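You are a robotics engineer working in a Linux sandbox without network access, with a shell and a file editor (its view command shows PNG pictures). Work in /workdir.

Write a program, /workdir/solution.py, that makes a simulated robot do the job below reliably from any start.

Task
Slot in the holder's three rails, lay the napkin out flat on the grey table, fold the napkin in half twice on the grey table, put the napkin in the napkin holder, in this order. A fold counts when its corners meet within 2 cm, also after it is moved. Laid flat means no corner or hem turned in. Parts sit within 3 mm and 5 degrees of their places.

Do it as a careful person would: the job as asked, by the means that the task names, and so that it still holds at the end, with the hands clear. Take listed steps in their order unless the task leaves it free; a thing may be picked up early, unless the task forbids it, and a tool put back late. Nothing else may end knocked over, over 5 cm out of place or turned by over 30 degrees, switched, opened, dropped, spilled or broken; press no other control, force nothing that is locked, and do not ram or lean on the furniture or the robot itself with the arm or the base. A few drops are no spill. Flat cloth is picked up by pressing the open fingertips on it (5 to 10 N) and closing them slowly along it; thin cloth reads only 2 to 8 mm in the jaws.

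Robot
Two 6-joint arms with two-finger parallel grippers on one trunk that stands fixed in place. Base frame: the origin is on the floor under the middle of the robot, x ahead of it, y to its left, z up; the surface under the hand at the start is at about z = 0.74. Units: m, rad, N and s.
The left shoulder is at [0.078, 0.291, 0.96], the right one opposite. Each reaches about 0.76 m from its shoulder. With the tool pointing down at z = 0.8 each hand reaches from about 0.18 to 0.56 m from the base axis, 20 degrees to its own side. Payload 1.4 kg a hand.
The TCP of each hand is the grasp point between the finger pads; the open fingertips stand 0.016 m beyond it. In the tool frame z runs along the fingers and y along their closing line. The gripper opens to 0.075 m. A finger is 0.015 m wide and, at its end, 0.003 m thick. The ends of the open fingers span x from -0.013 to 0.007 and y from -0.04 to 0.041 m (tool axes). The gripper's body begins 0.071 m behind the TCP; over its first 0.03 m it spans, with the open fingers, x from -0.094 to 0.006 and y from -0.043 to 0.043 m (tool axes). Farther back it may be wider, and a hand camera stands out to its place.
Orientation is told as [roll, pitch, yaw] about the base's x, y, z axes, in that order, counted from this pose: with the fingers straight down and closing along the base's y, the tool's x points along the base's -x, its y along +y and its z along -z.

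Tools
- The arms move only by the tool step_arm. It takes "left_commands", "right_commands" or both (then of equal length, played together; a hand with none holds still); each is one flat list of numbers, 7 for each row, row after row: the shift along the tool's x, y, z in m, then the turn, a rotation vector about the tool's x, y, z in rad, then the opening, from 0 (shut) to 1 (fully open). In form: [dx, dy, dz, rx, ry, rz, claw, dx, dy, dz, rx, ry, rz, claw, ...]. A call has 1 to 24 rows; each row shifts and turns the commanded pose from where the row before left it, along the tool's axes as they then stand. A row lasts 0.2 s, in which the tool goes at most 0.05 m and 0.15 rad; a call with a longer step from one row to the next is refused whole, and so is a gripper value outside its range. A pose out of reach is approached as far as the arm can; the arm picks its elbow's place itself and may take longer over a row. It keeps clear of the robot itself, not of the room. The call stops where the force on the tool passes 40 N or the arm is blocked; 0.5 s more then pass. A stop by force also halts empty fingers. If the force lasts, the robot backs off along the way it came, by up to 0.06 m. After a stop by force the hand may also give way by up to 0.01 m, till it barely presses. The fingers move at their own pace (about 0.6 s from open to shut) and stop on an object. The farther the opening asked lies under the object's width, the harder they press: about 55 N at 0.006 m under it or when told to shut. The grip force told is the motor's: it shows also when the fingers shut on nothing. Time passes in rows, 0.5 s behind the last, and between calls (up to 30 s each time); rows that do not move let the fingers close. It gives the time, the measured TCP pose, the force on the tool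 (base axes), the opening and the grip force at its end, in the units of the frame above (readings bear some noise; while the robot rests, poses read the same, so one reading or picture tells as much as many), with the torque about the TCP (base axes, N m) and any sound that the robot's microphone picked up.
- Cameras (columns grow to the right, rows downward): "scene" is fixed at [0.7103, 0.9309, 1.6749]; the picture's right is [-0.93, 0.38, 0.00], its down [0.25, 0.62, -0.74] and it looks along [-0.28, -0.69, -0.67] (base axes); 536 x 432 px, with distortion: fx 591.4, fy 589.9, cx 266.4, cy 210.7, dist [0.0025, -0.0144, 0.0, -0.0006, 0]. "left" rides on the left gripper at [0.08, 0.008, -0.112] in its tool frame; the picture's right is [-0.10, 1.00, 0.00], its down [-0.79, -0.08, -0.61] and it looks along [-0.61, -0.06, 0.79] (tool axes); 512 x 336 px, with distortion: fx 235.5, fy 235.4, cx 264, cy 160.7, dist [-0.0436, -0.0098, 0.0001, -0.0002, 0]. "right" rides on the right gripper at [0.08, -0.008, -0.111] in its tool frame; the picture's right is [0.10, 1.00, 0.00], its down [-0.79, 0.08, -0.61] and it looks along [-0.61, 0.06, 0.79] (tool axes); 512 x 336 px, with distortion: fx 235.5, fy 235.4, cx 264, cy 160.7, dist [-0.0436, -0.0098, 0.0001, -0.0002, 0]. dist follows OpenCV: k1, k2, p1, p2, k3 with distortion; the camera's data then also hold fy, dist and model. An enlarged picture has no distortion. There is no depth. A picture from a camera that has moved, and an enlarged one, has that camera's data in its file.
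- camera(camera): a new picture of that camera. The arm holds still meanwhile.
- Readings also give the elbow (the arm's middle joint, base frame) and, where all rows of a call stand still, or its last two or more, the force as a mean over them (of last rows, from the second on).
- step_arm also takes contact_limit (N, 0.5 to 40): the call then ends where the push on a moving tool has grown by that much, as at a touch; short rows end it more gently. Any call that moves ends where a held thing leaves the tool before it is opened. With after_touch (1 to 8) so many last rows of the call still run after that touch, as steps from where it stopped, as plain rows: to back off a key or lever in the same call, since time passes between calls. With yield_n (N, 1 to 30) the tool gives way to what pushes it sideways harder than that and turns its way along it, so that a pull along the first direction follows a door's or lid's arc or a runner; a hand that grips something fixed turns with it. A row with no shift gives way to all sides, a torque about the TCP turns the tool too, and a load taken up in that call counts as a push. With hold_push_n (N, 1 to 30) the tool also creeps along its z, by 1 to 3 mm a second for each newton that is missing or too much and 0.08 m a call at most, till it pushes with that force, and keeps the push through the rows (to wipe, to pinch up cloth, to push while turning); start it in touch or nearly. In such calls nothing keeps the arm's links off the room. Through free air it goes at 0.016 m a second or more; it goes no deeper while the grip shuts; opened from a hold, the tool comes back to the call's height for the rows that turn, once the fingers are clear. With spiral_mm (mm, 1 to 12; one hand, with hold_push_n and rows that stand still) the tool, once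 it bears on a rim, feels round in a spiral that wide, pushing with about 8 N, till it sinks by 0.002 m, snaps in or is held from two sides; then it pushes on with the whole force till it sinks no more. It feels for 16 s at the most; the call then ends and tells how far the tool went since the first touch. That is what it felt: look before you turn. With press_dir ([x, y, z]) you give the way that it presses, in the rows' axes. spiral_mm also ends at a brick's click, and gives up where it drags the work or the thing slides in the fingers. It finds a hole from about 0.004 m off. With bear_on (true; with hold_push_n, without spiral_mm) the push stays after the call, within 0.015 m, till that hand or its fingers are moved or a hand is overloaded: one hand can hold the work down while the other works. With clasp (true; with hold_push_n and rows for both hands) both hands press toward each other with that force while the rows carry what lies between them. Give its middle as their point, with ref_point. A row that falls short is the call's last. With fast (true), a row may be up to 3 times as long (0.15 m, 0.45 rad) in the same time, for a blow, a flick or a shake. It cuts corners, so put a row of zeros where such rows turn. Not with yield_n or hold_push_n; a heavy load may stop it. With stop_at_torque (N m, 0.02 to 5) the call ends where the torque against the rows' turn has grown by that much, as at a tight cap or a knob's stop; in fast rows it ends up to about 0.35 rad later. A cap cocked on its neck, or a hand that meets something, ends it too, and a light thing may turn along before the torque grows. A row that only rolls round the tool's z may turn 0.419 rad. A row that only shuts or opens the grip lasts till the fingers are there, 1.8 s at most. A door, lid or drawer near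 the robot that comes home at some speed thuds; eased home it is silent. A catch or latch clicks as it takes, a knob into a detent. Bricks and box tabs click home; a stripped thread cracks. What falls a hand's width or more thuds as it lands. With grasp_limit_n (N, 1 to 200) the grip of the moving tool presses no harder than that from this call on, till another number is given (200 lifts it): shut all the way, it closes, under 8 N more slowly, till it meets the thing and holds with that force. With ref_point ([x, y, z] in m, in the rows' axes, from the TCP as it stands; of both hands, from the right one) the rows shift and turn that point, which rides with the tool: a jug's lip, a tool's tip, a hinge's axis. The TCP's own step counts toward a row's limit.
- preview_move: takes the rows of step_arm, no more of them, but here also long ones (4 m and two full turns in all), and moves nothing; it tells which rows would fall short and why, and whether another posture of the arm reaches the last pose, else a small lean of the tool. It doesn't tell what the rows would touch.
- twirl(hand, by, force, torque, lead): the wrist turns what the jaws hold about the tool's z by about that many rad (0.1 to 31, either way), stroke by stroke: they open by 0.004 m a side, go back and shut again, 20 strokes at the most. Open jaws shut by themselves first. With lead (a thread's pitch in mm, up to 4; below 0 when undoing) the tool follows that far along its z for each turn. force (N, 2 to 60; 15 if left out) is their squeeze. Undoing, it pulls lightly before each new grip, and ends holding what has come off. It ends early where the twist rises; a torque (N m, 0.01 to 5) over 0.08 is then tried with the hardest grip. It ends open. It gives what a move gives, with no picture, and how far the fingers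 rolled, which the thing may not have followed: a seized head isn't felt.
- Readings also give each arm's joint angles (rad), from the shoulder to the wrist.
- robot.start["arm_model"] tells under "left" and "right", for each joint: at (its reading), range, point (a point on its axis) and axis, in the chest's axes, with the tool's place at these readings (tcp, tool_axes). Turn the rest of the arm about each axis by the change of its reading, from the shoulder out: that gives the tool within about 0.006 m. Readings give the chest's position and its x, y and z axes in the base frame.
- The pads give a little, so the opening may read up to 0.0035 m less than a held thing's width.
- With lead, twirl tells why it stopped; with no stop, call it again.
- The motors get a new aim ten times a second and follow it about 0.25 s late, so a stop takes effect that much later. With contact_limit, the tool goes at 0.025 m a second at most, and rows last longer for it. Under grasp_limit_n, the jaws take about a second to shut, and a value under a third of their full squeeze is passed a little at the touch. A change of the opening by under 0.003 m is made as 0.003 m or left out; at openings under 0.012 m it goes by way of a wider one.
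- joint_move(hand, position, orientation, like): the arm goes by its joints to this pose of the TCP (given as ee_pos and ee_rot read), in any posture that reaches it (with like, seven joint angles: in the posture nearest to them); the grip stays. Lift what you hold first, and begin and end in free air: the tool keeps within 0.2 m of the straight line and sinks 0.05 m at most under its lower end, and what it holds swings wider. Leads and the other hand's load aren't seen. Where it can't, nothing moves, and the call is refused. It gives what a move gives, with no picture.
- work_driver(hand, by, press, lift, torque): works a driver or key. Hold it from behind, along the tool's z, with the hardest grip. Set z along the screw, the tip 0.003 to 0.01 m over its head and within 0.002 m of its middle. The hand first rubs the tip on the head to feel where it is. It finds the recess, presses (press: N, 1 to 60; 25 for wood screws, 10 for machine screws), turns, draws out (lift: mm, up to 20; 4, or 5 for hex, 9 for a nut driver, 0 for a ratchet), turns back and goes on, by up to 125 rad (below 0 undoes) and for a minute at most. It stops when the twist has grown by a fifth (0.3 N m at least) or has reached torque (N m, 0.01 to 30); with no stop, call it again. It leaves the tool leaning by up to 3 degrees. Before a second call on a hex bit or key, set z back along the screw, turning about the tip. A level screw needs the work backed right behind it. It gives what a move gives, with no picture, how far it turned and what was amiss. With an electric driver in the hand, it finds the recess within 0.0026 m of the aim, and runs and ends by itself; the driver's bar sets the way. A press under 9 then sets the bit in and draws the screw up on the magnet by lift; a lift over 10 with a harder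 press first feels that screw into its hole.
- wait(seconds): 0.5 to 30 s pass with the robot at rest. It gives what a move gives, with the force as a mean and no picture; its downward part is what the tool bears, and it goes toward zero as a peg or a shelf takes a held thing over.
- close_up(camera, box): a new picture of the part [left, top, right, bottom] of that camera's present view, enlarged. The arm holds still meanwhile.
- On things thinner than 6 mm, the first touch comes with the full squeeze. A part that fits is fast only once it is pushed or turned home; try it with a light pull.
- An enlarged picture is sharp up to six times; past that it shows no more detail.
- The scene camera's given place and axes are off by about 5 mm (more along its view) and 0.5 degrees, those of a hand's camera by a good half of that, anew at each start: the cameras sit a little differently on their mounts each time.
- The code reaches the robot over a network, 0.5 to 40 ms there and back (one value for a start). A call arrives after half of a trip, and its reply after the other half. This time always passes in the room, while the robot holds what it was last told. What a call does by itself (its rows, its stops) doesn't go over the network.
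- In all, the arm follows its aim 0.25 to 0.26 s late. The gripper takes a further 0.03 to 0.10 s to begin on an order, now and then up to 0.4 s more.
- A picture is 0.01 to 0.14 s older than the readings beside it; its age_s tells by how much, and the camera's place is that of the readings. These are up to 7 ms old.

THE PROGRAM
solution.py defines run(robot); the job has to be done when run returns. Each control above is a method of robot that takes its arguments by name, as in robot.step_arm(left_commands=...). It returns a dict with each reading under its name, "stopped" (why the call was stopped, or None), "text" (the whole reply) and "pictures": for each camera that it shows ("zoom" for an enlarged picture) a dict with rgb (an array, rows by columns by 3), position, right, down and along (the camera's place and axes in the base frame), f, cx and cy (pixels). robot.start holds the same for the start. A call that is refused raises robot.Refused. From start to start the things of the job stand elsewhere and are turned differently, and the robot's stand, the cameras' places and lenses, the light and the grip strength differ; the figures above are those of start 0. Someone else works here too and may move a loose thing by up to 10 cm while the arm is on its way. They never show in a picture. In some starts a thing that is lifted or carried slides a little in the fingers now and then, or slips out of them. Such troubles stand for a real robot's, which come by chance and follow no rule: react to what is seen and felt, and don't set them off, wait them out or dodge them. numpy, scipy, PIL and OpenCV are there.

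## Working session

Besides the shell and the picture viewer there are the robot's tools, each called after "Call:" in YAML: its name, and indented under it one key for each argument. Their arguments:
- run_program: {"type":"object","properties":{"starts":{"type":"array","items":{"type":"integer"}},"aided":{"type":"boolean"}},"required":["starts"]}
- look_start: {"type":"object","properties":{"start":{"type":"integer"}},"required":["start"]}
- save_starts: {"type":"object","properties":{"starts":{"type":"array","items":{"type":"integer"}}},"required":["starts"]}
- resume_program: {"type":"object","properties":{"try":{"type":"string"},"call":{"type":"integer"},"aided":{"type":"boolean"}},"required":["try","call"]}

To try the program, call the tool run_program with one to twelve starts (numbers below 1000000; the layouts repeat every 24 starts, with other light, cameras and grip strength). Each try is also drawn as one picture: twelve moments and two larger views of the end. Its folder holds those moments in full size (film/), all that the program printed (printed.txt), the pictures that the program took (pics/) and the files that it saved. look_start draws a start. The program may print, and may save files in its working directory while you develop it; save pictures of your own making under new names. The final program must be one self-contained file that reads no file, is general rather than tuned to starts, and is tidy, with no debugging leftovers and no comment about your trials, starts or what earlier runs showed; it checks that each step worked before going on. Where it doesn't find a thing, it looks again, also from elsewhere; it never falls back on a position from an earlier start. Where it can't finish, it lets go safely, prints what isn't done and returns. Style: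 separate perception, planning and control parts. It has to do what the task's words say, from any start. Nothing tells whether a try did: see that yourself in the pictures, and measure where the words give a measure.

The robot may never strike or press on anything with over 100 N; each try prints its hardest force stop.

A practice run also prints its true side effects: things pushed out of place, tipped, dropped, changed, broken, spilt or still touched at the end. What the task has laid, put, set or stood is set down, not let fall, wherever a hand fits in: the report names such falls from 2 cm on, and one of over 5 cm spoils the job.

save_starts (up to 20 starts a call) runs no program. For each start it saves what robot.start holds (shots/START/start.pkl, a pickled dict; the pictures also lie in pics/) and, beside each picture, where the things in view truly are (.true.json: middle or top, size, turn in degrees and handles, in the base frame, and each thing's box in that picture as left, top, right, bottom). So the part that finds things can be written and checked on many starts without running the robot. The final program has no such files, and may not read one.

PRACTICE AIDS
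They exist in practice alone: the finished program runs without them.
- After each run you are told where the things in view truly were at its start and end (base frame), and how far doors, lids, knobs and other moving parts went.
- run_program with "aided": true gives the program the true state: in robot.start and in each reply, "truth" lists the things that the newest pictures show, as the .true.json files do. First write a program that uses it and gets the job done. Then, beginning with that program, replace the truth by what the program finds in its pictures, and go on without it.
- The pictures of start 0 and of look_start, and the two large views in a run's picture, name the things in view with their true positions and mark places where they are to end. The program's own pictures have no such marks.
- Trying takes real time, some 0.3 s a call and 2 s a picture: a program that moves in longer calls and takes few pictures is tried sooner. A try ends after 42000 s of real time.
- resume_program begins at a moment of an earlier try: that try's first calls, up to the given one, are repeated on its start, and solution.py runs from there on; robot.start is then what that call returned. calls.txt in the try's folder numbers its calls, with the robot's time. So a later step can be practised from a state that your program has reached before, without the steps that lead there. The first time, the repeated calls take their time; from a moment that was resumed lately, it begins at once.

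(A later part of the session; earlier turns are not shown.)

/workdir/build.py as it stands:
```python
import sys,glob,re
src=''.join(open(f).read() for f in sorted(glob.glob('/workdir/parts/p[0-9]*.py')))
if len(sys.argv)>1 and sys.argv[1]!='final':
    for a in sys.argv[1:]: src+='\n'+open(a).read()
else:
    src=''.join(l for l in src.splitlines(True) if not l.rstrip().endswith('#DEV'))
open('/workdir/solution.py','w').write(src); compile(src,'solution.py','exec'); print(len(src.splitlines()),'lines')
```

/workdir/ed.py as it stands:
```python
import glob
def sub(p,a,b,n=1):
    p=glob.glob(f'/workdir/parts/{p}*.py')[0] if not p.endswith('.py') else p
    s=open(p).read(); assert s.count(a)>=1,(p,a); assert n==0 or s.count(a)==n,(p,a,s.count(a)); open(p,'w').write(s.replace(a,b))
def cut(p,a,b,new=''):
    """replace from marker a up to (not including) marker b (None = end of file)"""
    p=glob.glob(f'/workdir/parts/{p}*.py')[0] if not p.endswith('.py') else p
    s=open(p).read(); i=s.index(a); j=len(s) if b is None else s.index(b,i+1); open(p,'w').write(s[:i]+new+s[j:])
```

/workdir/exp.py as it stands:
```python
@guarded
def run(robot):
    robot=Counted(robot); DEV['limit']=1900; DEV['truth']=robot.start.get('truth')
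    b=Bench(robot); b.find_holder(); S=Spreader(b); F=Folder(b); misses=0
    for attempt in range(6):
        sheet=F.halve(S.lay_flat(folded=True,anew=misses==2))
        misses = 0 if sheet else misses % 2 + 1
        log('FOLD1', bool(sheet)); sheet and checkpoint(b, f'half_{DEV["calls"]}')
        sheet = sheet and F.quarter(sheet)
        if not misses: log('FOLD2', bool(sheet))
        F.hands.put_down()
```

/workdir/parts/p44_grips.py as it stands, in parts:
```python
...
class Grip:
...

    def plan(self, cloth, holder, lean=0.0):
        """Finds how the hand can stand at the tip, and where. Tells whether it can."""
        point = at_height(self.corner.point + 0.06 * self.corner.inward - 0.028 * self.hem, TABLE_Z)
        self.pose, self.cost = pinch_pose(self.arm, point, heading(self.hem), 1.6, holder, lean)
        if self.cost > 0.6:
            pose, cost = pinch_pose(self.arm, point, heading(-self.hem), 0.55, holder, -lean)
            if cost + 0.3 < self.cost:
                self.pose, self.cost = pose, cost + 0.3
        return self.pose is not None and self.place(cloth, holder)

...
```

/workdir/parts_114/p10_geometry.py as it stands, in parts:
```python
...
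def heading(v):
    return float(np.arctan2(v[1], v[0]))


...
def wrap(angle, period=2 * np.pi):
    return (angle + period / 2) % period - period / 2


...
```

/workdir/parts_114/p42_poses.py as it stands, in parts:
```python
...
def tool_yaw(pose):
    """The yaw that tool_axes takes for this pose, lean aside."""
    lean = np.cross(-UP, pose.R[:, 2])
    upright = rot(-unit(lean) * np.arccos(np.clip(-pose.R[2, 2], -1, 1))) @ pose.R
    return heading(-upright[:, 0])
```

```bash
cd /workdir && cat parts/p00* parts/p05* parts/p10* parts/p42* parts/p72*
```

```text
"""Builds the napkin holder, spreads the napkin, folds it twice and puts it in the holder."""

import copy
import itertools

import cv2
import numpy as np
from scipy import ndimage, signal
from scipy.spatial.transform import Rotation

HANDS = ("left", "right")
TABLE_Z, TABLE_BEFORE = 0.74, 0.29
NEAREST_X = 0.21
STAND_FRONT, STAND_Z, STAND_HALF = 0.16, 0.82, 0.03

# The holder, measured from the middle of its underside.
BASE_HALF, BASE_TOP = 0.127, 0.008
MIRROR_HALF = 0.104
POST_AT, POST_HALF, POST_TOP = 0.115, 0.010, 0.038
CHEEK_TOP = 0.0275
PEARL_Z, PEARL_RADIUS = 0.0445, 0.007
PEARLS = np.array([[x, y, PEARL_Z] for x in (-POST_AT, POST_AT) for y in (-POST_AT, POST_AT)])

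RAIL_LENGTH, RAIL_WIDTH, RAIL_HEIGHT = 0.208, 0.012, 0.024
RAIL_HALF = np.array([RAIL_LENGTH, RAIL_WIDTH, RAIL_HEIGHT]) / 2
LYING_HALF = RAIL_HALF[[0, 2, 1]]
DEBUG = {}  #DEV

JAW_TRAVEL = 0.075
FINGERTIP = np.array([-0.003, 0.0, 0.016])
FINGER_SHAPE = ((0.005, 0, 0.016), (0.005, 0.003, 0.016), (-0.010, 0, 0.016), (0.015, 0.016, -0.05),
                (0.017, 0.019, -0.069), (-0.05, 0, -0.069), (0.0, 0.019, -0.075))

NAPKIN_SIDE, CORNERS_MEET = 0.33, 0.018
SPREAD, HALVED, QUARTERED = (NAPKIN_SIDE / np.array(parts) for parts in ((2, 2), (2, 4), (4, 4)))
import sys, os, time, pickle  #DEV
np.set_printoptions(precision=4, suppress=True, linewidth=190)  #DEV
DEV = dict(pics=[], t0=time.time(), file=None, truth=None, tag='')  #DEV
def log(*a):  #DEV
    if DEV['file'] is None: DEV['file'] = open('log.txt', 'a', buffering=1) if '/runs/' in os.getcwd() else sys.stdout  #DEV
    print(*a, file=DEV['file'])  #DEV
def record(rig, camera, picture, reply, view):  #DEV
    watch()  #DEV
    DEV['truth'] = reply.get('truth', DEV['truth']); n = len(DEV['pics']); DEV['pics'].append(n)  #DEV
    os.makedirs('rec', exist_ok=True)  #DEV
    pic = dict(picture); pic['rgb'] = cv2.imencode('.png', picture['rgb'][..., ::-1])[1]  #DEV
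    pickle.dump(dict(pic=pic, cam=camera, tag=DEV['tag'], grey=rig.grey[camera], truth=reply.get('truth'), fingers=np.packbits(view.hidden), cal=(view.pose.p, view.pose.R), tools={h: (a.pose.p, a.pose.R) for h, a in rig.arms.items()}, qs={h: a.q for h, a in rig.arms.items()}, lead={h: a.lead for h, a in rig.arms.items()}, lag={h: a.aim_q - a.q for h, a in rig.arms.items()}, r={k: v for k, v in rig.reply.items() if k not in ('pictures', 'text', 'truth')}), open(f'rec/{n:03d}.pkl', 'wb'))  #DEV
    log(f'  pic {n} {camera} {DEV["tag"]}')  #DEV
def trace(rig, chunks):  #DEV
    watch()  #DEV
    for l in rig.reply['text'].splitlines():  #DEV
        if not l.startswith(('left_', 'right_', 'time_s', 'chest', 'left joints allow', 'right joints allow', 'truth', 'stops so far')): log('    TEXT', l[:300])  #DEV
    for a, c in chunks.items(): log(f"    t={rig.reply['time_s']:.1f} real={time.time()-DEV['t0']:.0f} {a.name[0]} n={len(c)} tip={(a.tip*1000).round(1)} miss={(a.miss*1000).round(1)} rot={np.degrees(rotvec(a.goal.R@a.pose.R.T)).round(1)} lag={((a.aim_q-a.q)*1000).round(0)} F={rig.reply[a.name+'_wrist_force']} w={a.width} gf={a.squeeze} {rig.reply['stopped'] or ''}")  #DEV
def truth(name): return [t for t in DEV['truth'] if t['name'] == name]  #DEV
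def start_number(): return int(os.getcwd().split('start')[-1].split('_')[0])  #DEV
DEV['limit'] = 1500  #DEV
def watch():  #DEV
    if '/runs/' in os.getcwd() and time.time() - DEV['t0'] > DEV['limit']: raise KeyboardInterrupt('watchdog')  #DEV
class Counted:  #DEV
    def __init__(s, robot, n=0): s.r = robot; s.start = robot.start; s.Refused = robot.Refused; DEV['calls'] = n  #DEV
    def __getattr__(s, k):  #DEV
        def f(**kw): r = getattr(s.r, k)(**kw); DEV['calls'] += 1; return r  #DEV
        return f  #DEV
def checkpoint(b, name, **extra):  #DEV
    c = b.calibration; d = dict(start=b.rig.robot.start, calls=DEV['calls'], state=c.state, spread=c.spread, reply={k: v for k, v in b.rig.reply.items() if k != 'pictures'}, slotted=[(p.p, p.R) for p in b.slotted], extra=extra, arms={h: {k: getattr(a, k) for k in ('aim_q', 'goal_q', 'lead', 'push', 'opening', 'motors')} for h, a in b.rig.arms.items()})  #DEV
    pickle.dump(d, open(f'ck_{name}.pkl', 'wb')); log('CHECKPOINT', name, 'call', DEV['calls'])  #DEV
def restore(cls, robot, file):  #DEV
    DEV['t0'] = time.time(); d = pickle.load(open(file, 'rb')); r = Counted(robot, d['calls']); r.start = d['start']; b = cls(r)  #DEV
    b.calibration = c = Calibration(b.arms, Pose()); c.state, c.spread = d['state'], d['spread']; b.rig.read(d['reply']); b.slotted = [Pose(*p) for p in d['slotted']]  #DEV
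    for h, a in b.rig.arms.items():  #DEV
        a.__dict__.update(d['arms'][h]); a.calibrate(c.state[c.part[a]][:6], c.state[c.part[a]][6:])  #DEV
    return b, d['extra']  #DEV
def napkin_truth(tag=''):  #DEV
    for t in (truth('napkin') if DEV['truth'] else [])[:1]:  #DEV
        oc = np.array(t['own_corners']); log('NAPKIN', tag, 'open', t['lies_open'], 'top', t['top_z'], (oc * 1000).round().astype(int).tolist(), 'sides', (np.linalg.norm(oc - np.roll(oc, 1, 0), axis=1) * 1000).round())  #DEV
def rail_truth(rail, holder):  #DEV
    if not DEV['truth']: return  #DEV
    H = [t for t in truth('napkin holder') if 'centre' in t]; R = truth('rhinestone rail')  #DEV
    if not H or not R: return log('    truth: none')  #DEV
    H = flat_pose(at_height(H[0]['centre'], TABLE_Z), np.radians(H[0]['yaw'] + 90)); mine = holder.inverse() @ rail  #DEV
    t = min(R, key=lambda t: norm(H.inverse() @ t['centre'] - mine.p))  #DEV
    log('    truth: rail', ((H.inverse() @ t['centre']) * 1000).round(), 'yaw', t['yaw'], 'tilt', t['tilt'], t['foot_top_z'], 'believed', (mine.p * 1000).round(1), round(np.degrees(mine.yaw), 1), 'holder', H.p[:2], round(np.degrees(H.yaw)))  #DEV
def rails_truth():  #DEV
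    H = [t for t in truth('napkin holder') if 'centre' in t] if DEV['truth'] else []  #DEV
    if not H: return None  #DEV
    H = flat_pose(at_height(H[0]['centre'], TABLE_Z), np.radians(H[0]['yaw'] + 90))  #DEV
    return [((H.inverse() @ t['centre']) * 1000).round().astype(int).tolist() + [t['tilt']] for t in truth('rhinestone rail')]  #DEV
def zoom(rig, tag, point, reach=.2): DEV['tag'] = tag; rig.zoom(np.array(point), reach); napkin_truth(tag)  #DEV
def corners_true(): t = truth('napkin') if DEV['truth'] else []; return np.array(t[0]['own_corners']) if t else None  #DEV
def fold_truth(tag):  #DEV
    c = corners_true()  #DEV
    if c is not None: log(tag, 'xy gaps', np.sort(np.linalg.norm(c[:, None, :2] - c[None, :, :2], axis=-1)[np.triu_indices(4, 1)] * 1000).round())  #DEV
def peep(rig, tag, arms):  #DEV
    if DEV.get('peep') or not arms: DEV['tag'] = tag; [rig.look(c) for c in [a.name for a in arms] or ['scene']]  #DEV
def corner_ids(grips):  #DEV
    c = corners_true(); d = [np.linalg.norm((c - g.corner.point)[:, :2], axis=1) for g in grips] if c is not None else []  #DEV
    return ''.join(str(e.argmin()) if e.min() < .03 else 'abcd'[e.argmin()] if e.min() < .07 else '-' for e in d)  #DEV
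def hold_hem(grips): return all(grip.at_corner and abs(wrap(tool_yaw(grip.pose) - heading(grip.hem), np.pi)) < 0.4 for grip in grips)  #DEV
def hem_shot(rig, frames, tag):  #DEV
    f = frames[rig.left]; zoom(rig, 'z-' + tag, f @ [.1, -.08, .03], .16); DEV['tag'] = tag  #DEV
    if corners_true() is not None: log('HEM', tag, rig.left.width, rig.right.width, (f.inverse() @ np.array([*corners_true(), rig.left.tip, rig.right.tip]) * 1000).round().astype(int).tolist())  #DEV


# =============================================================================
# Geometry
# =============================================================================

UP = np.array([0.0, 0.0, 1.0])
FINGERS_DOWN = np.diag([-1.0, 1.0, -1.0])


def unit(v):
    v = np.asarray(v, float)
    return v / max(np.linalg.norm(v), 1e-12)


def norm(v):
    return float(np.linalg.norm(v))


def rot(vector):
    return cv2.Rodrigues(np.asarray(vector, float).reshape(3, 1))[0]


def rotvec(matrix):
    sine = np.array([matrix[2, 1] - matrix[1, 2], matrix[0, 2] - matrix[2, 0], matrix[1, 0] - matrix[0, 1]]) / 2
    angle = np.arctan2(norm(sine), (np.trace(matrix) - 1) / 2)
    return unit(sine) * angle if angle < 3 else Rotation.from_matrix(matrix).as_rotvec()


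def heading(v):
    return float(np.arctan2(v[1], v[0]))


def direction(angle):
    return np.array([np.cos(angle), np.sin(angle), 0.0])


def wrap(angle, period=2 * np.pi):
    return (angle + period / 2) % period - period / 2


def at_height(point, z):
    return np.array([point[0], point[1], z], float)


def box_corners(middle, half):
    return np.asarray(middle) + np.array(list(itertools.product((-1, 1), repeat=3))) * half


class Pose:
    """A rigid frame: origin p and axes R (columns)."""

    def __init__(self, p=(0.0, 0.0, 0.0), R=None):
        self.p = np.array(p, float)
        self.R = np.eye(3) if R is None else np.array(R, float)

    def __matmul__(self, other):
        if isinstance(other, Pose):
            return Pose(self.R @ other.p + self.p, self.R @ other.R)
        return np.asarray(other, float) @ self.R.T + self.p

    def inverse(self):
        return Pose(-self.R.T @ self.p, self.R.T)

    def shifted(self, shift):
        return Pose(self.p + shift, self.R)

    def turned(self, vector, pivot=None):
        pivot = self.p if pivot is None else pivot
        turn = rot(vector)
        return Pose(pivot + turn @ (self.p - pivot), turn @ self.R)

    def toward(self, other, part):
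        return Pose(self.p + part * (other.p - self.p), self.R @ rot(part * rotvec(self.R.T @ other.R)))

    def error_to(self, other):
        """The shift and the turn, in base axes, that lead to another frame."""
        return np.r_[other.p - self.p, rotvec(other.R @ self.R.T)]

    def gap(self, other):
        """Distance and angle to another frame."""
        return norm(other.p - self.p), norm(rotvec(self.R.T @ other.R))

    @property
    def yaw(self):
        return heading(self.R[:, 0])


def flat_pose(point, yaw):
    return Pose(point, rot(yaw * UP))


def tool_axes(yaw, lean=(0.0, 0.0)):
    """Fingers down and turned by yaw, then leaning toward the level vector lean by its length."""
    return rot([lean[1], -lean[0], 0.0]) @ rot(yaw * UP) @ FINGERS_DOWN


def tip_pose(tip, axes):
    """The tool's pose that has its fingertips at this point."""
    return Pose(np.asarray(tip, float) - axes @ FINGERTIP, axes)


def outward(arm, point):
    return direction(heading(np.asarray(point) - arm.chain.base))


def carry_pose(tip, yaw, lean=0.0):
    """The fingers leaning by so much about their closing line, away from the camera's side."""
    return tip_pose(tip, tool_axes(yaw, lean * direction(yaw)))


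def arms_apart(joints):
    """The gap between two arms at these joint angles."""
    return balls_apart(*(arm.chain.body(q) for arm, q in joints.items()))


def clearance(poses):
    return arms_apart({arm: arm.chain.solve(pose)[0] for arm, pose in poses.items()})


def route_clearance(joints, stages):
    """The least gap between the arms, or one and the stand, on swings through stages of joint angles."""
    gaps = []
    for stage in stages:
        for part in np.linspace(0.1, 1, 10):
            now = {arm: q + part * (stage.get(arm, q) - q) for arm, q in joints.items()}
            gaps += [arms_apart(now)] + [arm.chain.off_stand(now[arm]) + 0.013 for arm in stage]
        joints = {**joints, **stage}
    return min(gaps)


def plan_route(joints, goals, idle):
    """Stages of poses that take the arms from these joint angles to their goals, clear of the robot. Idle arms may make way."""
    singly = [{arm: pose} for arm, pose in goals.items()]
    aside = {arm: rest_pose(arm) for arm in joints if arm in goals or arm in idle}
    halfway = {arm: arm.chain.forward((joints[arm] + arm.chain.solve(pose)[0]) / 2) for arm, pose in goals.items()}
    routes = [[goals], singly, singly[::-1]]
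    routes += [[{arm: pose.shifted([out, 0.0, 0.0]) for arm, pose in halfway.items()}, goals] for out in (0.05, 0.1)]
    routes += [[{arm: pose}, goals] for arm, pose in aside.items()] + [[aside, goals]]
    best = (-np.inf, None)
    for route in routes:
        gap = route_clearance(joints, [{arm: arm.chain.solve(pose)[0] for arm, pose in stage.items()} for stage in route])
        best = (gap, route) if gap > best[0] + 0.003 else best
        if gap > 0.025:
            break
    if best[0] < .025 or best[1] is not routes[0]: log(f'  ROUTE gap {best[0]:.3f}', [i for i, r in enumerate(routes) if r is best[1]], [[a.name for a in s] for s in best[1]])  #DEV
    return best[1]


def off_holder(arm, q, holder):
    """How far the hand, but for its fingertips, keeps from the holder."""
    balls = np.delete(arm.chain.body(q)[9:], 8, axis=0)
    return min(off_box(balls, holder, (BASE_HALF, BASE_HALF, POST_TOP)), balls_apart(balls, np.c_[holder @ PEARLS, [0.011] * 4]))


def can_hold(arm, pose):
    """Whether the arm reaches this pose clear of the stand."""
    q, reached = arm.chain.solve(pose)
    return reached and arm.chain.off_stand(q) > 0.018


def arching(begin, end, part, up):
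    """The pose that has gone part of the way from one pose to another, and up of the way in height."""
    pose = begin.toward(end, part)
    return Pose(at_height(pose.p, begin.toward(end, up).p[2]), pose.R)


def can_pinch(arm, pose, holder):
    """Whether the arm reaches this low pose with something to spare, clear of the stand and the holder."""
    wrist = pose @ [-0.044, 0.0, -0.185] - arm.chain.base
    if norm(wrist[:2]) > 0.55 or abs(wrap(tool_yaw(pose) - heading(wrist))) > 2.0:
        return False
    q, reached = arm.chain.solve(pose.shifted(0.008 * outward(arm, pose.p)))
    return reached and arm.chain.off_stand(q) > 0.022 and off_holder(arm, q, holder) > 0.003


def pinch_pose(arm, point, yaw, swerve, holder, lean=0.0):
    """A reachable pose with both fingertips level at this point, turned from yaw by swerve at most, and its cost.

    It leans by lean or more, if it can."""
    turns = np.arange(-int(swerve / 0.13), int(swerve / 0.13) + 1) * 0.13
    for cost, turn, lean in sorted((abs(turn) + 0.8 * abs(part - lean), turn, part) for turn in turns
                                   for part in np.arange(-6, 7) * 0.1):
        pose = carry_pose(point, yaw + turn, lean)
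        if can_pinch(arm, pose, holder):
            return pose, cost
    return None, np.inf


def view_pose(arm, target, yaw, height, slant=0.31):
    """A reachable pose from which the arm's camera, about so high, sees the target clear of the fingers."""
    sight = unit([-0.3, 0.0, 0.95])
    for back in np.arange(0.0, 0.4, 0.03):
        for lift in (height, height - 0.03, height - 0.06):
            eye = target + lift * (UP - slant * direction(yaw)) - back * outward(arm, target)
            eye[0] = max(eye[0], NEAREST_X)
            axes = tool_axes(yaw)
            turn = np.cross(axes @ sight, unit(target - eye))
            axes = rot(unit(turn) * np.arcsin(norm(turn))) @ axes
            pose = Pose(eye - axes @ arm.mount.p, axes)
            q, reached = arm.chain.solve(pose)
            if reached and pose.p[0] > NEAREST_X and pose.p[2] > TABLE_Z + 0.1 and arm.chain.off_stand(q) > 0.02:
                return pose
    return None


def rest_pose(arm, swing=0.0):
    """A pose out of the way, with the arm swung so much farther to its side."""
    return carry_pose([0.29 + 0.1 * swing ** 2, 0.42 * arm.side, 0.94 - 0.025 * swing], 0.0).turned(swing * arm.side * UP, arm.chain.base)


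def out_of_sight(arm, eye, points):
    """The rest pose in which the arm hides the fewest of these points from the eye."""
    rays = (points - eye) / np.linalg.norm(points - eye, axis=1, keepdims=True)

    def hidden(pose):
        balls = arm.chain.body(arm.chain.solve(pose)[0])
        return (np.linalg.norm(np.cross(rays[:, None], balls[:, :3] - eye), axis=-1) < balls[:, 3] + 0.025).any(axis=1).sum()

    return min((rest_pose(arm, swing) for swing in (0.0, 0.3, 0.6, 0.9, 1.2)), key=hidden)


def tool_yaw(pose):
    """The yaw that tool_axes takes for this pose, lean aside."""
    lean = np.cross(-UP, pose.R[:, 2])
    upright = rot(-unit(lean) * np.arccos(np.clip(-pose.R[2, 2], -1, 1))) @ pose.R
    return heading(-upright[:, 0])


# =============================================================================
# The job: handling cloth
# =============================================================================

def tilted(pose, angle):
    """The pose with one finger lowered and the other raised."""
    return pose.turned(angle * unit(np.cross(pose.R[:, 1], UP)), pose @ FINGERTIP)


class ClothHands:
    """Pinches, lifts and lays the napkin."""

    PRESS = 8.0
    HOLDS = 0.0006

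    def __init__(self, bench):
        self.bench, self.rig, self.drifts = bench, bench.rig, {}

    def holding(self):
        return [arm for arm in self.bench.arms if arm.opening == 0 and arm.width > self.HOLDS]

    def touch_down(self, poses):
        """Lowers the fingertips from just over the table onto it. Gives the poses at the height where they stand."""
        for depth in (0.006, 0.014):
            down = {arm: Way(pose.shifted(-depth * UP)) for arm, pose in poses.items()
                    if depth < 0.01 or arm.miss[2] > -0.003}
            if down and not self.rig.move(down, speed=0.006, free=False):
                break
        for arm in poses:
            arm.stay()
        return {arm: tip_pose(arm.tip, pose.R) for arm, pose in poses.items()}

    def rock(self, standing, on_table=()):
        """Presses the standing fingertips down, and rocks them till both bear."""
        self.rig.move(*[{arm: Way(tilted(pose, 0.01 * part), push=-self.PRESS * UP) for arm, pose in standing.items()}
                        for part in (1.0, 1.1, -1.0, -1.1, 0.0, 0.1)], speed=0.05, free=False)
        for arm in standing:
            log('  pressed', arm.name, ((arm.tip - standing[arm] @ FINGERTIP) * 1000).round(1), 'tilt %.1f' % np.degrees(arm.pose.R[2, 1]))  #DEV
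            if arm in on_table:
                self.bench.calibration.add_touch(arm, TABLE_Z + 0.001)
            arm.stay()
            arm.lead[:3] = 0.0

    def pinch(self, poses, opening, on_table=(), within=np.inf):
        """Presses the open fingertips on the cloth, within so much of their places, and shuts them. Gives the arms that hold none.

        drifts then tells how far each hand was drawn toward the finger that bore harder."""
        rig = self.rig
        if not rig.move({arm: Way(pose.shifted(0.015 * UP), opening) for arm, pose in poses.items()}, speed=0.025, settle=0.002):
            self.withdraw(poses)
            return list(poses)
        standing = self.touch_down(poses)
        slips = {arm: at_height(standing[arm].p - pose.p, 0.0) for arm, pose in poses.items()}
        log('  slips', {a.name: (s @ poses[a].R[:, 1] * 1000).round(1) for a, s in slips.items()})  #DEV
        if any(abs(slips[arm] @ pose.R[:, 1]) > within for arm, pose in poses.items()):
            rig.move({arm: Way(arm.goal.shifted(0.012 * UP)) for arm in poses}, speed=0.012)
            rig.move({arm: Way(pose.shifted(0.015 * UP - slips[arm])) for arm, pose in poses.items()}, speed=0.025, settle=0.002)
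            standing = self.touch_down({arm: pose.shifted(-slips[arm]) for arm, pose in poses.items()})
            log('  slips', {a.name: ((standing[a].p - p.p) @ p.R[:, 1] * 1000).round(1) for a, p in poses.items()})  #DEV
        self.rock(standing, on_table)
        ends, tips = {arm: arm.goal for arm in poses}, {arm: arm.tip for arm in poses}
        for press in self.PRESS * np.array([0.9, 0.4, 0.1, -0.1]):
            done = rig.move({arm: Way(end, 0.0, -press * UP) for arm, end in ends.items()},
                            *[{arm: Way(push=-(press - less) * UP) for arm in poses} for less in (0.4, 0.8)],
                            speed=0.009, free=False)
            if done and all(arm.squeeze > 30 or arm.width < self.HOLDS for arm in poses):
                break
        self.drifts = {arm: (arm.tip - tip) @ arm.pose.R[:, 1] for arm, tip in tips.items()}
        rig.move({arm: Way(arm.goal.shifted(0.012 * UP)) for arm in poses}, speed=0.012)
        peep(rig, 'shut', poses)  #DEV
        log('  widths', {a.name: a.width for a in poses}, opening, 'drifts', [round(1000 * float(d), 1) for d in self.drifts.values()])  #DEV
        return [arm for arm in poses if arm not in self.holding()]

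    def unpinch(self, arms, opening):
        """Undoes a pinch: the fingertips press the cloth flat again as they open."""
        self.rig.move({arm: Way(arm.goal.shifted(-0.012 * UP), push=-4.0 * UP) for arm in arms},
                      {arm: Way(opening=opening, push=-4.2 * UP) for arm in arms}, speed=0.009, free=False)
        self.withdraw(arms)

    def withdraw(self, arms):
        for arm in arms:
            arm.stay()
        self.rig.move({arm: Way(arm.goal.shifted(0.015 * UP)) for arm in arms},
                      {arm: Way(backed_off(arm.goal.shifted(0.04 * UP), 0.04)) for arm in arms}, speed=0.025)

    def let_go(self, arms, opening=0.04):
        self.rig.move({arm: Way(arm.goal.shifted(0.001 * UP), opening) for arm in arms},
                      *[{arm: Way(arm.goal.shifted(rise * UP)) for arm in arms} for rise in (0.002, 0.004)], speed=0.025)
        self.withdraw(arms)

    def put_down(self):
        """Lowers what the hands still hold to the table, and lets go of it."""
        arms = self.holding()
        if arms:
            drop = min(arm.tip[2] - TABLE_Z - 0.01 - 0.02 * abs(arm.pose.R[2, 1]) for arm in arms)
            low = {arm: arm.goal.shifted(-drop * UP) for arm in arms}
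            self.rig.move({arm: Way(pose) for arm, pose in low.items()}, speed=0.015, free=False)
            self.rig.move({arm: Way(opening=0.04) for arm in arms}, {arm: Way(backed_off(arm.goal, 0.07)) for arm in arms}, speed=0.015, free=False)

    def bear_on(self, poses):
        self.rig.move({arm: Way(pose.shifted(0.015 * UP)) for arm, pose in poses.items()}, speed=0.025, settle=0.003)
        self.rock(self.touch_down(poses))

    def press_along(self, *strokes):
        """Presses the open fingertips on the cloth, and takes it along through strokes, each a list of poses for each arm.

        The hands go from one stroke to the next in turn, so that one of them always holds the cloth down."""
        for number, paths in enumerate(strokes):
            firsts = {arm: poses[0] for arm, poses in paths.items()}
            if number == 0:
                self.bench.travel({arm: hovering(pose) for arm, pose in firsts.items()}, 0.06)
                self.bear_on(firsts)
            else:
                for arm, pose in firsts.items():
                    self.rig.move({arm: Way(arm.goal.shifted(0.025 * UP))}, {arm: Way(pose.shifted(0.03 * UP))}, speed=0.025, free=False)
                    self.bear_on({arm: pose})
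            slips = {arm: arm.tip - pose @ FINGERTIP for arm, pose in firsts.items()}
            self.rig.move(*[{arm: Way(pose.shifted(slips[arm]), push=-6.0 * UP) for arm, pose in zip(paths, poses)}
                            for poses in list(zip(*paths.values()))[1:]], speed=0.012, free=False)
            if len(paths) > 1: zoom(self.rig, 'z-comb', [.37, -.13, .74], .25)  #DEV
            if len(strokes) > 1 and number == 0 and 'release' in DEV: self.withdraw(paths); self.rig.robot.wait(seconds=2); zoom(self.rig, 'z-comb-free', [.37, -.13, .74], .25)  #DEV
        self.withdraw(strokes[-1])

    def slide(self, spots, motion):
        """Slides the cloth by a motion, with one hand on one of these spots. Tells whether a hand could."""
        paths = plan_slide(self.bench.arms, spots, motion, self.bench.holder)
        log('SLIDE', paths and [(a.name, (p[0] @ FINGERTIP).round(3), (p[-1] @ FINGERTIP).round(3), round(motion.yaw, 2)) for a, p in paths.items()])  #DEV
        if paths:
            self.bench.rest([arm for arm in self.bench.arms if arm not in paths])
            self.press_along(paths)
        return bool(paths)

    @staticmethod
    def abreast(yaws, middle, across, span, tilt=0.0):
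        """The leg that holds the hands so far apart about a middle; across points to the left hand.

        tilt leans the fingers away from the robot. They lean toward each other as the span and the arms' reach need it."""
        leg = {}
        for arm, yaw in yaws.items():
            tip = middle + arm.side * span / 2 * across
            lean = np.clip(max(4 * (0.28 - span), 9 * (norm((tip - arm.chain.base)[:2]) - 0.485)), 0.0, 0.6)
            leg[arm] = Way(tip_pose(tip, rot(-tilt * across) @ tool_axes(yaw, -arm.side * lean * across)))
        return leg

    def stretch(self, yaws, middle, across, span, most):
        """Draws the hands apart till the cloth between them is taut. Gives that span."""
        left, right = self.rig.left, self.rig.right
        reached = (left.tip - right.tip) @ across
        while span < most and len(self.holding()) == 2:
            span, before = min(span + 0.015, most), reached
            self.rig.move(self.abreast(yaws, middle, across, span), speed=0.015, free=False)
            reached = (left.tip - right.tip) @ across
            log(f'  stretch {span:.3f} reached {reached:.3f}', left.width, right.width)  #DEV
            if reached < span - 0.014 or reached < min(span - 0.006, before + 0.008):
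                return reached - 0.004
        return span
```

```bash
cd /workdir && cat parts/p34* parts/p90* && diff parts_114/p74_spread.py parts/p74_spread.py | grep '^<' | head -120
```

```text
def outer_corner(view, frame, side, height, reach):
    """Where in this frame the cloth's corner lies that points to -x and to this side along y. None if none shows within reach."""
    rows, columns = np.nonzero(ndimage.binary_opening(view.purple > 0.14, np.ones((3, 3))))
    pixels = np.c_[columns, rows]
    points = view.on_level(pixels, TABLE_Z + height)
    local = frame.inverse() @ points
    near = np.flatnonzero((np.abs(local[:, :2]) < reach + 0.04).all(axis=1) & ((points - view.pose.p) @ view.pose.R[:, 2] > 0))
    tip = near[np.argsort(local[near, 0] - 0.8 * side * local[near, 1])[:5]]
    if len(near) < 300 or not view.shows(pixels[tip], 3).all() or np.abs(local[tip, :2]).max() > reach:
        return None
    return at_height(local[tip].mean(axis=0), 0.0)


def layer_corners(view, frame):
    """Where in this frame, whose x points out of a folded napkin's corner, the corners of its layers show. None if they don't.

    The top layer's comes first: it ends where a wedge no longer fits between the edges' shadows. The others are tips of the outline."""
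    chart = Chart((-0.075, -0.055), (0.035, 0.055), 0.00025)
    pixels = view.project(frame @ chart.points(0.001))
    shown = view.shows(pixels, 4)
    parts = ndimage.label(ndimage.binary_opening(view.sample(view.purple, pixels) > 0.14, np.ones((5, 5))))[0]
    cloth = ndimage.binary_fill_holes(parts == 1 + np.bincount(parts.ravel(), minlength=2)[1:].argmax())
    inner = ndimage.binary_erosion(cloth & shown, iterations=6)
    if inner.sum() < 5000:
        return None
    shade = np.log(view.rgb.sum(axis=2, dtype=np.float32) + 10)
    steep = view.sample(ndimage.gaussian_gradient_magnitude(shade - cv2.GaussianBlur(shade, (0, 0), 4.0), 1.5), pixels)
    edges = np.clip(steep / np.median(steep[inner]) - 3.0, 0, 1)
    wedge = cv2.fillConvexPoly(np.zeros((141, 61), np.float32), np.array([[30, 140], [0, 70], [0, 0], [60, 0], [60, 70]]), 1.0)
    clear = np.argwhere(inner & (cv2.filter2D(np.maximum(edges, ~cloth) * shown, -1, wedge, anchor=(30, 140)) < 25))
    reach = (cloth * np.arange(len(cloth))[:, None]).max(axis=0)
    tips = [(reach[column], column) for column in signal.find_peaks(reach, prominence=4)[0] if shown[reach[column], column]]
    DEBUG['stack'] = (edges * cloth, cloth, clear, tips)  #DEV
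    if len(clear) == 0 or not tips:
        return None
    top = view.on_level(pixels[tuple(clear[-1])], frame.p[2] + 0.006)
    return np.vstack([frame.inverse() @ top, chart.point(tips, 0.001)])


def corner_gap(view, frame):
    """How far apart the layers' corners lie at this frame; inf if they don't show.

    Seen aslant, the hems' mirror images make tips of their own, so those well behind the top corner are left out."""
    corners, eye = layer_corners(view, frame), frame.inverse() @ view.pose.p
    if corners is None:
        return np.inf
    if norm(eye[:2]) > 0.5 * eye[2]:
        corners = corners[corners[:, 0] > corners[0, 0] - 0.008]
    return np.linalg.norm(corners[:, None] - corners, axis=-1).max()


def hanging_tip(view, line, bite=0.026):
    """The point so far in from the lowest tip of cloth that hangs about an upright line, and how wide the cloth shows there.

    The point is taken to lie as far away as the line. None if no cloth shows."""
    parts = ndimage.label(ndimage.binary_opening(view.purple > 0.14, np.ones((3, 3))) & ~view.hidden)[0]
    rows, columns = np.nonzero(parts)
    rays, level = view.rays(np.c_[columns, rows]), unit(at_height(line - view.pose.p, 0.0))
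    points = view.pose.p + rays * ((line - view.pose.p) @ level / np.maximum(rays @ level, 1e-3))[:, None]
    near = (np.linalg.norm((points - line)[:, :2], axis=1) < 0.17) & (points[:, 2] > TABLE_Z + 0.03)
    counts = np.bincount(parts[rows, columns][near], minlength=1)
    if counts.max() < 300:
        return None
    points = points[near & (parts[rows, columns] == counts.argmax())]
    ring = points[np.abs(np.linalg.norm(points - points[points[:, 2].argmin()], axis=1) - bite) < 0.002]
    return (ring.mean(axis=0), norm(np.ptp(ring, axis=0))) if len(ring) else None


def crossing(eyes, points):
    """The point that lies nearest to the lines from these eyes through these points."""
    across = [np.eye(3) - np.outer(unit(point - eye), unit(point - eye)) for eye, point in zip(eyes, points)]
    return np.linalg.lstsq(np.vstack(across), np.concatenate([each @ point for each, point in zip(across, points)]), rcond=None)[0]


# =============================================================================
# The job: from start to end
# =============================================================================

def stow_napkin(bench):
    """Lays the napkin flat, folds it twice and puts it in the holder. Starts over where a step goes wrong."""
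    spreader, folder, misses = Spreader(bench), Folder(bench), 0
    for attempt in range(8):
        sheet = folder.halve(spreader.lay_flat(folded=attempt > 0, anew=misses == 2))
        misses = 0 if sheet else misses % 2 + 1
        log('FOLD1', bool(sheet)); sheet and checkpoint(bench, f'half_{DEV["calls"]}')  #DEV
        sheet = sheet and folder.quarter(sheet)
        if not misses: log('FOLD2', bool(sheet)); checkpoint(bench, f'quarter_{DEV["calls"]}', frame=sheet and (sheet.frame.p, sheet.frame.R))  #DEV
        if sheet and folder.put_in_holder(sheet):
            return
        if sheet: log('PUT False')  #DEV
        folder.hands.put_down()
    raise Halt("the napkin does not lie folded in the holder")


def stand_clear(bench):
    """Lowers what a hand still holds to the table, lets go of it, and takes both hands out of the way."""
    ClothHands(bench).put_down()
    bench.rest(bench.arms)


def run(robot):
    robot = Counted(robot); DEV['limit'] = 3300; DEV['truth'] = robot.start.get('truth')  #DEV
    bench = Bench(robot)
    try:
        bench.find_holder()
        fitter = RailFitter(bench)
        fitter.fit_all()
        checkpoint(bench, 'rails')  #DEV
        stow_napkin(bench)
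        if fitter.inspect(needed=1):
            raise Halt("a rail no longer shows in its slot")
        log('DONE')  #DEV
    except KeyboardInterrupt: return log('watchdog')  #DEV
    except (Halt, robot.Refused) as trouble:
        log('HALT', trouble)  #DEV
        print(f"Not done: {trouble}.")
    else:
        print("Done: the rails are slotted in and the folded napkin lies in the holder.")
    stand_clear(bench)
<     ROUNDS = 60
<         bench, best, stale = self.bench, 0.0, 0
<             best, stale = (share, 0) if share > best + 0.04 else (best, stale + 1)
<             afresh = stale > (5 if best < 0.75 else 7)
<             self.try_once(napkin, Grip.NARROW if share < 0.62 and (stale + folded) % 2 else Grip.WIDE, afresh)
<             best, stale = best * (not afresh), stale - (self.slides > 0)
<     def hang(self, grips, top):
<         """Lifts both grips till the hem hangs across at top, and draws it taut. Gives the hands' yaws and span."""
<         begin = {grip.arm: tool_yaw(grip.pose) for grip in grips}
<         yaws = {grip.arm: begin[grip.arm] + wrap(-grip.arm.side * np.pi / 2 - heading(grip.hem)) for grip in grips}
<         return yaws, span
<         """Takes both hands through stations of x, height and tilt. Tells whether they still hold the napkin."""
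<             self.rig.move(*[self.hands.abreast(yaws, self.place(x, height, span + 0.025), self.ACROSS, span, tilt)
<     def lay(self, grips):
<         """Draws the hanging napkin down on the table, toward the robot. Tells whether both hands kept it."""
<         last = max(self.bench.holder.p[0] - TABLE_BEFORE + 0.035, NEAREST_X)
<         first, tilt = last + 0.365, 0.8
<         yaws, span = self.hang(grips, self.place(first - 0.08, self.HANG))
<         touched = (last + self.FREE - 0.03, self.FREE - 0.015, 0.7 * tilt)
<         stations = [(first, self.FREE + 0.04, tilt), (first, self.FREE + 0.02, tilt), *np.linspace(touched, (last, 0.012, -0.5), 5)]
<         if not self.draw_down(yaws, span, stations):
<             return False
<         self.hands.let_go(list(yaws))
<         return True
<     def try_once(self, napkin, opening, afresh):
<         """Takes the napkin up and lays it down again; afresh, by one corner alone. Slides it nearer first where that pays."""
<         hems = [] if afresh else likely_hems(napkin, self.shun)
<         cost, grips = choose_grips(napkin, hems, bench.arms, holder, opening)
<                 return
<         grips, self.slides = grips or choose_tow(napkin, bench.arms, holder, opening, self.shun), 0
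<         log('GRIPS', [(g.corner.point[:2].round(3).tolist(), round(g.corner.flaw, 1), round(float(g.cost), 2)) for g in grips], f"toward{'f' * bool(len(grips) == 2 and np.cross(grips[1].point - grips[0].point, napkin.centre - grips[0].point)[2] < 0)}{'n' * (opening < .05)}{'*' * (len(grips) == 2 and hold_hem(grips))}:{corner_ids(grips)}")  #DEV
<         bench.rest([self.rig.other(grips[0].arm)] if len(grips) == 1 else [])
<         held = self.take(grips)
<         if len(held) < len(grips) and (not held or napkin.area > 0.4 * NAPKIN_SIDE ** 2):
<             log('TAKE failed')  #DEV
<             for grip in held:
<                 self.hands.unpinch([grip.arm], opening)
<             self.shun += [(grip.corner.point, 1.5) for grip in grips if grip not in held]
<         self.shun, self.combs, self.turns = [], 0, 0
<         if len(held) < 2 or not self.lay(held):
<             for arm in self.hands.holding():
<                 log('TOW')  #DEV
<                 self.tow(arm)
```

```bash
cd /workdir && python - <<'E'
from ed import *
sub('p44','''    def plan(self, cloth, holder, lean=0.0):''','''    @property
    def yaw(self):
        """The hand's yaw at which the hem runs across, toward the other hand."""
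        return tool_yaw(self.pose) + wrap(-self.arm.side * np.pi / 2 - heading(self.hem))

    def plan(self, cloth, holder, lean=0.0):''')
E
grep -n "choose_tow\|try_once" parts/p*; python build.py expc.py exp.py && python -c "import solution" && cat expc.py
```

```text
3147 lines
def scoop_axes(psi,th,side): return tool_axes(psi+side*np.pi/2,th*direction(psi))
def low_pose(low,axes,opening):
    up=axes[:,1]*np.sign(axes[2,1]); return tip_pose(low+(opening/2+0.003)*up,axes)
def guarded(f):
    def run(robot):
        try: f(robot)
        except KeyboardInterrupt: log('watchdog')
        except Exception:
            import traceback; log('ERROR',traceback.format_exc())
    return run
import glob
def from_half(robot,run='104',which=0):
    f=sorted(glob.glob(f'/workdir/runs/{run}_start{start_number()}/ck_half_*.pkl'),key=lambda s:int(s.split('_')[-1][:-4]))[which]
    b,extra=restore(Bench,robot,f); DEV['limit']=700; DEV['judge']=lambda *a:True
    F=Folder(b); place=half_place(b.holder); c=F.crease=object.__new__(CreasePoses); left=b.rig.left
    c.end=place@flat_pose([0.0,-HALF_SIDE/2,0.0],np.pi/2)
    hs=[(c.end@Pose([c.BITE-.003,0,.012],rot([0,-t,0]))).inverse()@left.goal for t in np.arange(-4,12)*.1]
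    c.holds={left:min(hs,key=lambda h:abs(h.R[2,1]))}
    return b,F,Sheet(place,HALVED)
def from_quarter(robot,f):
    b,extra=restore(Bench,robot,'/workdir/runs/'+f); DEV['limit']=700; DEV['judge']=lambda *a:True
    return b,Folder(b),Sheet(Pose(*extra['frame']),QUARTERED)
def crease_shot(rig,crease,tag):
    DEV['tag']='w-'+tag; v=rig.look('left'); DEV['tag']='c-'+tag; rig.zoom(rig.left.tip*[1,1,0]+[0,0,TABLE_Z+.01],.05,'left',v); zoom(rig,'z-'+tag,crease@[.03,-.02,.01],.09)
    log('HEM',tag,rig.left.width,(crease.inverse() @ np.array([*corners_true(), rig.left.tip, rig.right.tip]) * 1000).round().astype(int).tolist())
```

Call:
run_program:
  starts: [183,184,185,186]
  aided: true

```text
start 183: the program ran to its end; ended at 938 s after 719 calls; force stops 0; side effects: napkin is still touched; picture: runs/117_start183/film.png
truly, at the start (base frame, m): rhinestone rail middle [0.294, 0.213, 0.752], turned 87.0 degrees; rhinestone rail middle [0.337, 0.145, 0.752], turned -87.0 degrees; rhinestone rail middle [0.392, 0.243, 0.752], turned -90.0 degrees; napkin middle [0.465, -0.202, 0.759], its own corners [[0.488, -0.161, 0.741], [0.555, -0.208, 0.741], [0.455, -0.322, 0.741], [0.35, -0.16, 0.741]], 30% lying open; grey table top [0.595, -0.12, 0.74], turned -90.0 degrees; napkin holder top [0.54, 0.155, 0.748], turned -90.0 degrees; little drawer middle [0.344, 0.405, 0.755], turned -90.0 degrees; little drawer middle [0.344, 0.53, 0.755], turned -90.0 degrees; chest top middle [0.505, 0.508, 0.755], turned -90.0 degrees; little drawer middle [0.499, 0.365, 0.755], turned -90.0 degrees; chest base middle [0.495, 0.68, 0.812], turned -90.0 degrees; pearl cap middle [0.305, 0.78, 0.753], turned -90.0 degrees; pearl cap middle [0.355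, 0.78, 0.753], turned -90.0 degrees; grooved post middle [0.425, 0.805, 0.807], turned -90.0 degrees; napkin holder middle [0.54, 0.155, 0.766], turned -90.0 degrees
truly, at the end (base frame, m): rhinestone rail middle [0.294, 0.213, 0.752], turned 87.0 degrees; rhinestone rail middle [0.337, 0.145, 0.752], turned -87.0 degrees; rhinestone rail middle [0.392, 0.243, 0.752], turned -90.0 degrees; napkin middle [0.435, -0.171, 1.107], its own corners [[0.483, -0.141, 1.068], [0.416, -0.141, 1.312], [0.397, -0.217, 1.008], [0.44, -0.169, 0.902]], 11% lying open; grey table top [0.595, -0.12, 0.74], turned -90.0 degrees; napkin holder top [0.54, 0.155, 0.748], turned -90.0 degrees; napkin holder middle [0.54, 0.155, 0.766], turned -90.0 degrees
truly, parts that move: brown carton left bottom flap turns from 90 (shut) to 0 (open) degrees: 0 at the start, 0 to 0 on the way, 0 at the end

start 184: the program ran to its end; ended at 752 s after 529 calls; force stops 0; side effects: none; picture: runs/117_start184/film.png
truly, at the start (base frame, m): rhinestone rail middle [0.233, 0.21, 0.752], turned -84.0 degrees; rhinestone rail middle [0.288, 0.223, 0.752], turned -90.0 degrees; rhinestone rail middle [0.325, 0.177, 0.752], turned -93.0 degrees; napkin middle [0.432, -0.159, 0.753], its own corners [[0.449, -0.101, 0.741], [0.521, -0.107, 0.751], [0.525, -0.273, 0.741], [0.31, -0.131, 0.741]], 36% lying open; grey table top [0.545, -0.07, 0.74], turned -90.0 degrees; napkin holder top [0.49, 0.205, 0.748], turned -90.0 degrees; napkin holder middle [0.49, 0.205, 0.766], turned -90.0 degrees; little drawer middle [0.294, 0.455, 0.755], turned -90.0 degrees; little drawer middle [0.449, 0.415, 0.755], turned -90.0 degrees
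truly, at the end (base frame, m): rhinestone rail middle [0.233, 0.21, 0.752], turned -84.0 degrees; rhinestone rail middle [0.288, 0.223, 0.752], turned -90.0 degrees; rhinestone rail middle [0.325, 0.177, 0.752], turned -93.0 degrees; napkin middle [0.416, -0.123, 0.741], its own corners [[0.246, 0.043, 0.741], [0.25, -0.281, 0.741], [0.58, -0.285, 0.745], [0.547, 0.008, 0.743]], 97% lying open; grey table top [0.545, -0.07, 0.74], turned -90.0 degrees; napkin holder top [0.49, 0.205, 0.748], turned -90.0 degrees; napkin holder middle [0.49, 0.205, 0.766], turned -90.0 degrees; red tape gun middle [0.399, -0.576, 0.769], turned 10.0 degrees
truly, parts that move: brown carton left bottom flap turns from 90 (shut) to 0 (open) degrees: 0 at the start, 0 to 0 on the way, 0 at the end; brown carton left wall turns from 90 (shut) to 0 (open) degrees: 2 at the start, 2 to 2 on the way, 2 at the end; brown carton front bottom flap turns from 90 (shut) to 0 (open) degrees: 0 at the start, 0 to 0 on the way, 0 at the end; brown carton left top flap turns from 90 (shut) to 0 (open) degrees: 0 at the start, 0 to 0 on the way, 0 at the end

start 185: the program ran to its end; ended at 1008 s after 644 calls; force stops 0; side effects: napkin is still touched; picture: runs/117_start185/film.png
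truly, at the start (base frame, m): rhinestone rail middle [0.241, 0.255, 0.752], turned -90.0 degrees; rhinestone rail middle [0.327, 0.306, 0.752], turned -88.0 degrees; rhinestone rail middle [0.209, 0.189, 0.752], turned -92.0 degrees; napkin middle [0.368, -0.181, 0.756], its own corners [[0.387, -0.126, 0.741], [0.464, -0.155, 0.742], [0.461, -0.287, 0.741], [0.244, -0.162, 0.741]], 35% lying open; grey table top [0.545, -0.02, 0.74], turned -90.0 degrees; napkin holder top [0.49, 0.255, 0.748], turned -90.0 degrees; napkin holder middle [0.49, 0.255, 0.766], turned -90.0 degrees; little drawer middle [0.449, 0.465, 0.755], turned -90.0 degrees; little drawer middle [0.294, 0.505, 0.755], turned -90.0 degrees
truly, at the end (base frame, m): rhinestone rail middle [0.241, 0.255, 0.752], turned -90.0 degrees; rhinestone rail middle [0.327, 0.306, 0.752], turned -88.0 degrees; rhinestone rail middle [0.209, 0.189, 0.752], turned -92.0 degrees; napkin middle [0.469, -0.14, 1.075], its own corners [[0.516, -0.181, 0.934], [0.512, -0.129, 0.965], [0.451, -0.156, 1.134], [0.446, -0.153, 1.173]], 10% lying open; grey table top [0.545, -0.02, 0.74], turned -90.0 degrees; napkin holder top [0.49, 0.255, 0.748], turned -90.0 degrees; napkin holder middle [0.49, 0.255, 0.766], turned -90.0 degrees
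truly, parts that move: brown carton left bottom flap turns from 90 (shut) to 0 (open) degrees: 0 at the start, 0 to 0 on the way, 0 at the end; brown carton left wall turns from 90 (shut) to 0 (open) degrees: 2 at the start, 2 to 2 on the way, 2 at the end; brown carton front bottom flap turns from 90 (shut) to 0 (open) degrees: 0 at the start, 0 to 0 on the way, 0 at the end; brown carton left top flap turns from 90 (shut) to 0 (open) degrees: 0 at the start, 0 to 0 on the way, 0 at the end; brown carton front top flap turns from 90 (shut) to 0 (open) degrees: 0 at the start, 0 to 0 on the way, 0 at the end

start 186: the program ran to its end; ended at 878 s after 640 calls; force stops 0; side effects: napkin is still touched; picture: runs/117_start186/film.png
truly, at the start (base frame, m): rhinestone rail middle [0.264, 0.147, 0.752], turned 85.0 degrees; rhinestone rail middle [0.327, 0.24, 0.752], turned 79.0 degrees; rhinestone rail middle [0.381, 0.214, 0.752], turned -87.0 degrees; napkin middle [0.458, -0.144, 0.755], its own corners [[0.508, -0.11, 0.741], [0.546, -0.179, 0.751], [0.445, -0.303, 0.741], [0.383, -0.041, 0.741]], 37% lying open; grey table top [0.595, -0.07, 0.74], turned -90.0 degrees; napkin holder top [0.54, 0.205, 0.748], turned -90.0 degrees; napkin holder middle [0.54, 0.205, 0.766], turned -90.0 degrees; little drawer middle [0.344, 0.455, 0.755], turned -90.0 degrees; little drawer middle [0.499, 0.415, 0.755], turned -90.0 degrees; little drawer middle [0.344, 0.58, 0.755], turned -90.0 degrees
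truly, at the end (base frame, m): rhinestone rail middle [0.264, 0.147, 0.752], turned 85.0 degrees; rhinestone rail middle [0.327, 0.24, 0.752], turned 79.0 degrees; rhinestone rail middle [0.381, 0.214, 0.752], turned -87.0 degrees; napkin middle [0.466, -0.161, 1.064], its own corners [[0.485, -0.106, 1.087], [0.488, -0.203, 1.184], [0.505, -0.203, 0.916], [0.489, -0.167, 0.892]], 8% lying open; grey table top [0.595, -0.07, 0.74], turned -90.0 degrees; napkin holder top [0.54, 0.205, 0.748], turned -90.0 degrees; napkin holder middle [0.54, 0.205, 0.766], turned -90.0 degrees
truly, parts that move: brown carton left bottom flap turns from 90 (shut) to 0 (open) degrees: 0 at the start, 0 to 0 on the way, 0 at the end; brown carton left wall turns from 90 (shut) to 0 (open) degrees: 2 at the start, 2 to 2 on the way, 2 at the end; brown carton front bottom flap turns from 90 (shut) to 0 (open) degrees: 0 at the start, 0 to 0 on the way, 0 at the end
```

```bash
cd /workdir && python st.py '117_*'
```

```text
183:  >.3 | U:c c1.5 a01 !other TAKE >.48 | U:0 TAKE >.48 | U:0 TAKE >.48 | U:1 c1.8 a32 !other TAKE >.4 | U:b c1.8 a32 >.36 | U:b c1.5 a30 !other !joint !other !joint !other TAKE >.52 | U:1 TAKE >.54 | U:1 c1.8 a3a !other !joint !other !joint !other TAKE >.59 | U:3 c1.8 a10 !other TAKE >.42 | U:1 watchdog [1896]
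184:  >.36 | U:3 c1.6 a1- >.24 | U:- c1.8 a2 >.19 | U:a TOW >.35 | U:2 c1.6 a01 !other TAKE >.44 | U:c c8.7 c1.8 a03 >.32 | U:2 c27.6 c1.6 a01 >.74 | COMB watchdog [1897]
185:  >.35 | U:2 c1.5 a03 >.62 | COMB >.86 | >.88 | COMB >.0 | >.92 | COMB >.95 | Tf*:30 >.78 | COMB >.0 | >.96 | COMB >.0 | FLAT@944 pinchLR FOLD1 True >.27 | t17/19 t18/19 FOLD2 False >.27 | U:- c1.7 a0 >.29 | U:1 c5.6 TOW >.27 | U:2 watchdog [1898]
186:  >.37 | U:2 c1.7 a03 >.39 | U:0 c1.7 a21 !other TAKE >.54 | U:2 c0.0 c1.7 a12 >.35 | U:0 c1.7 a21 !other !joint !other !joint !other TAKE >.41 | U:2 c0.0 c2.0 a0b !other TAKE >.42 | U:d TOW >.32 | U:- c8.2 c5.4 watchdog [1894]
```

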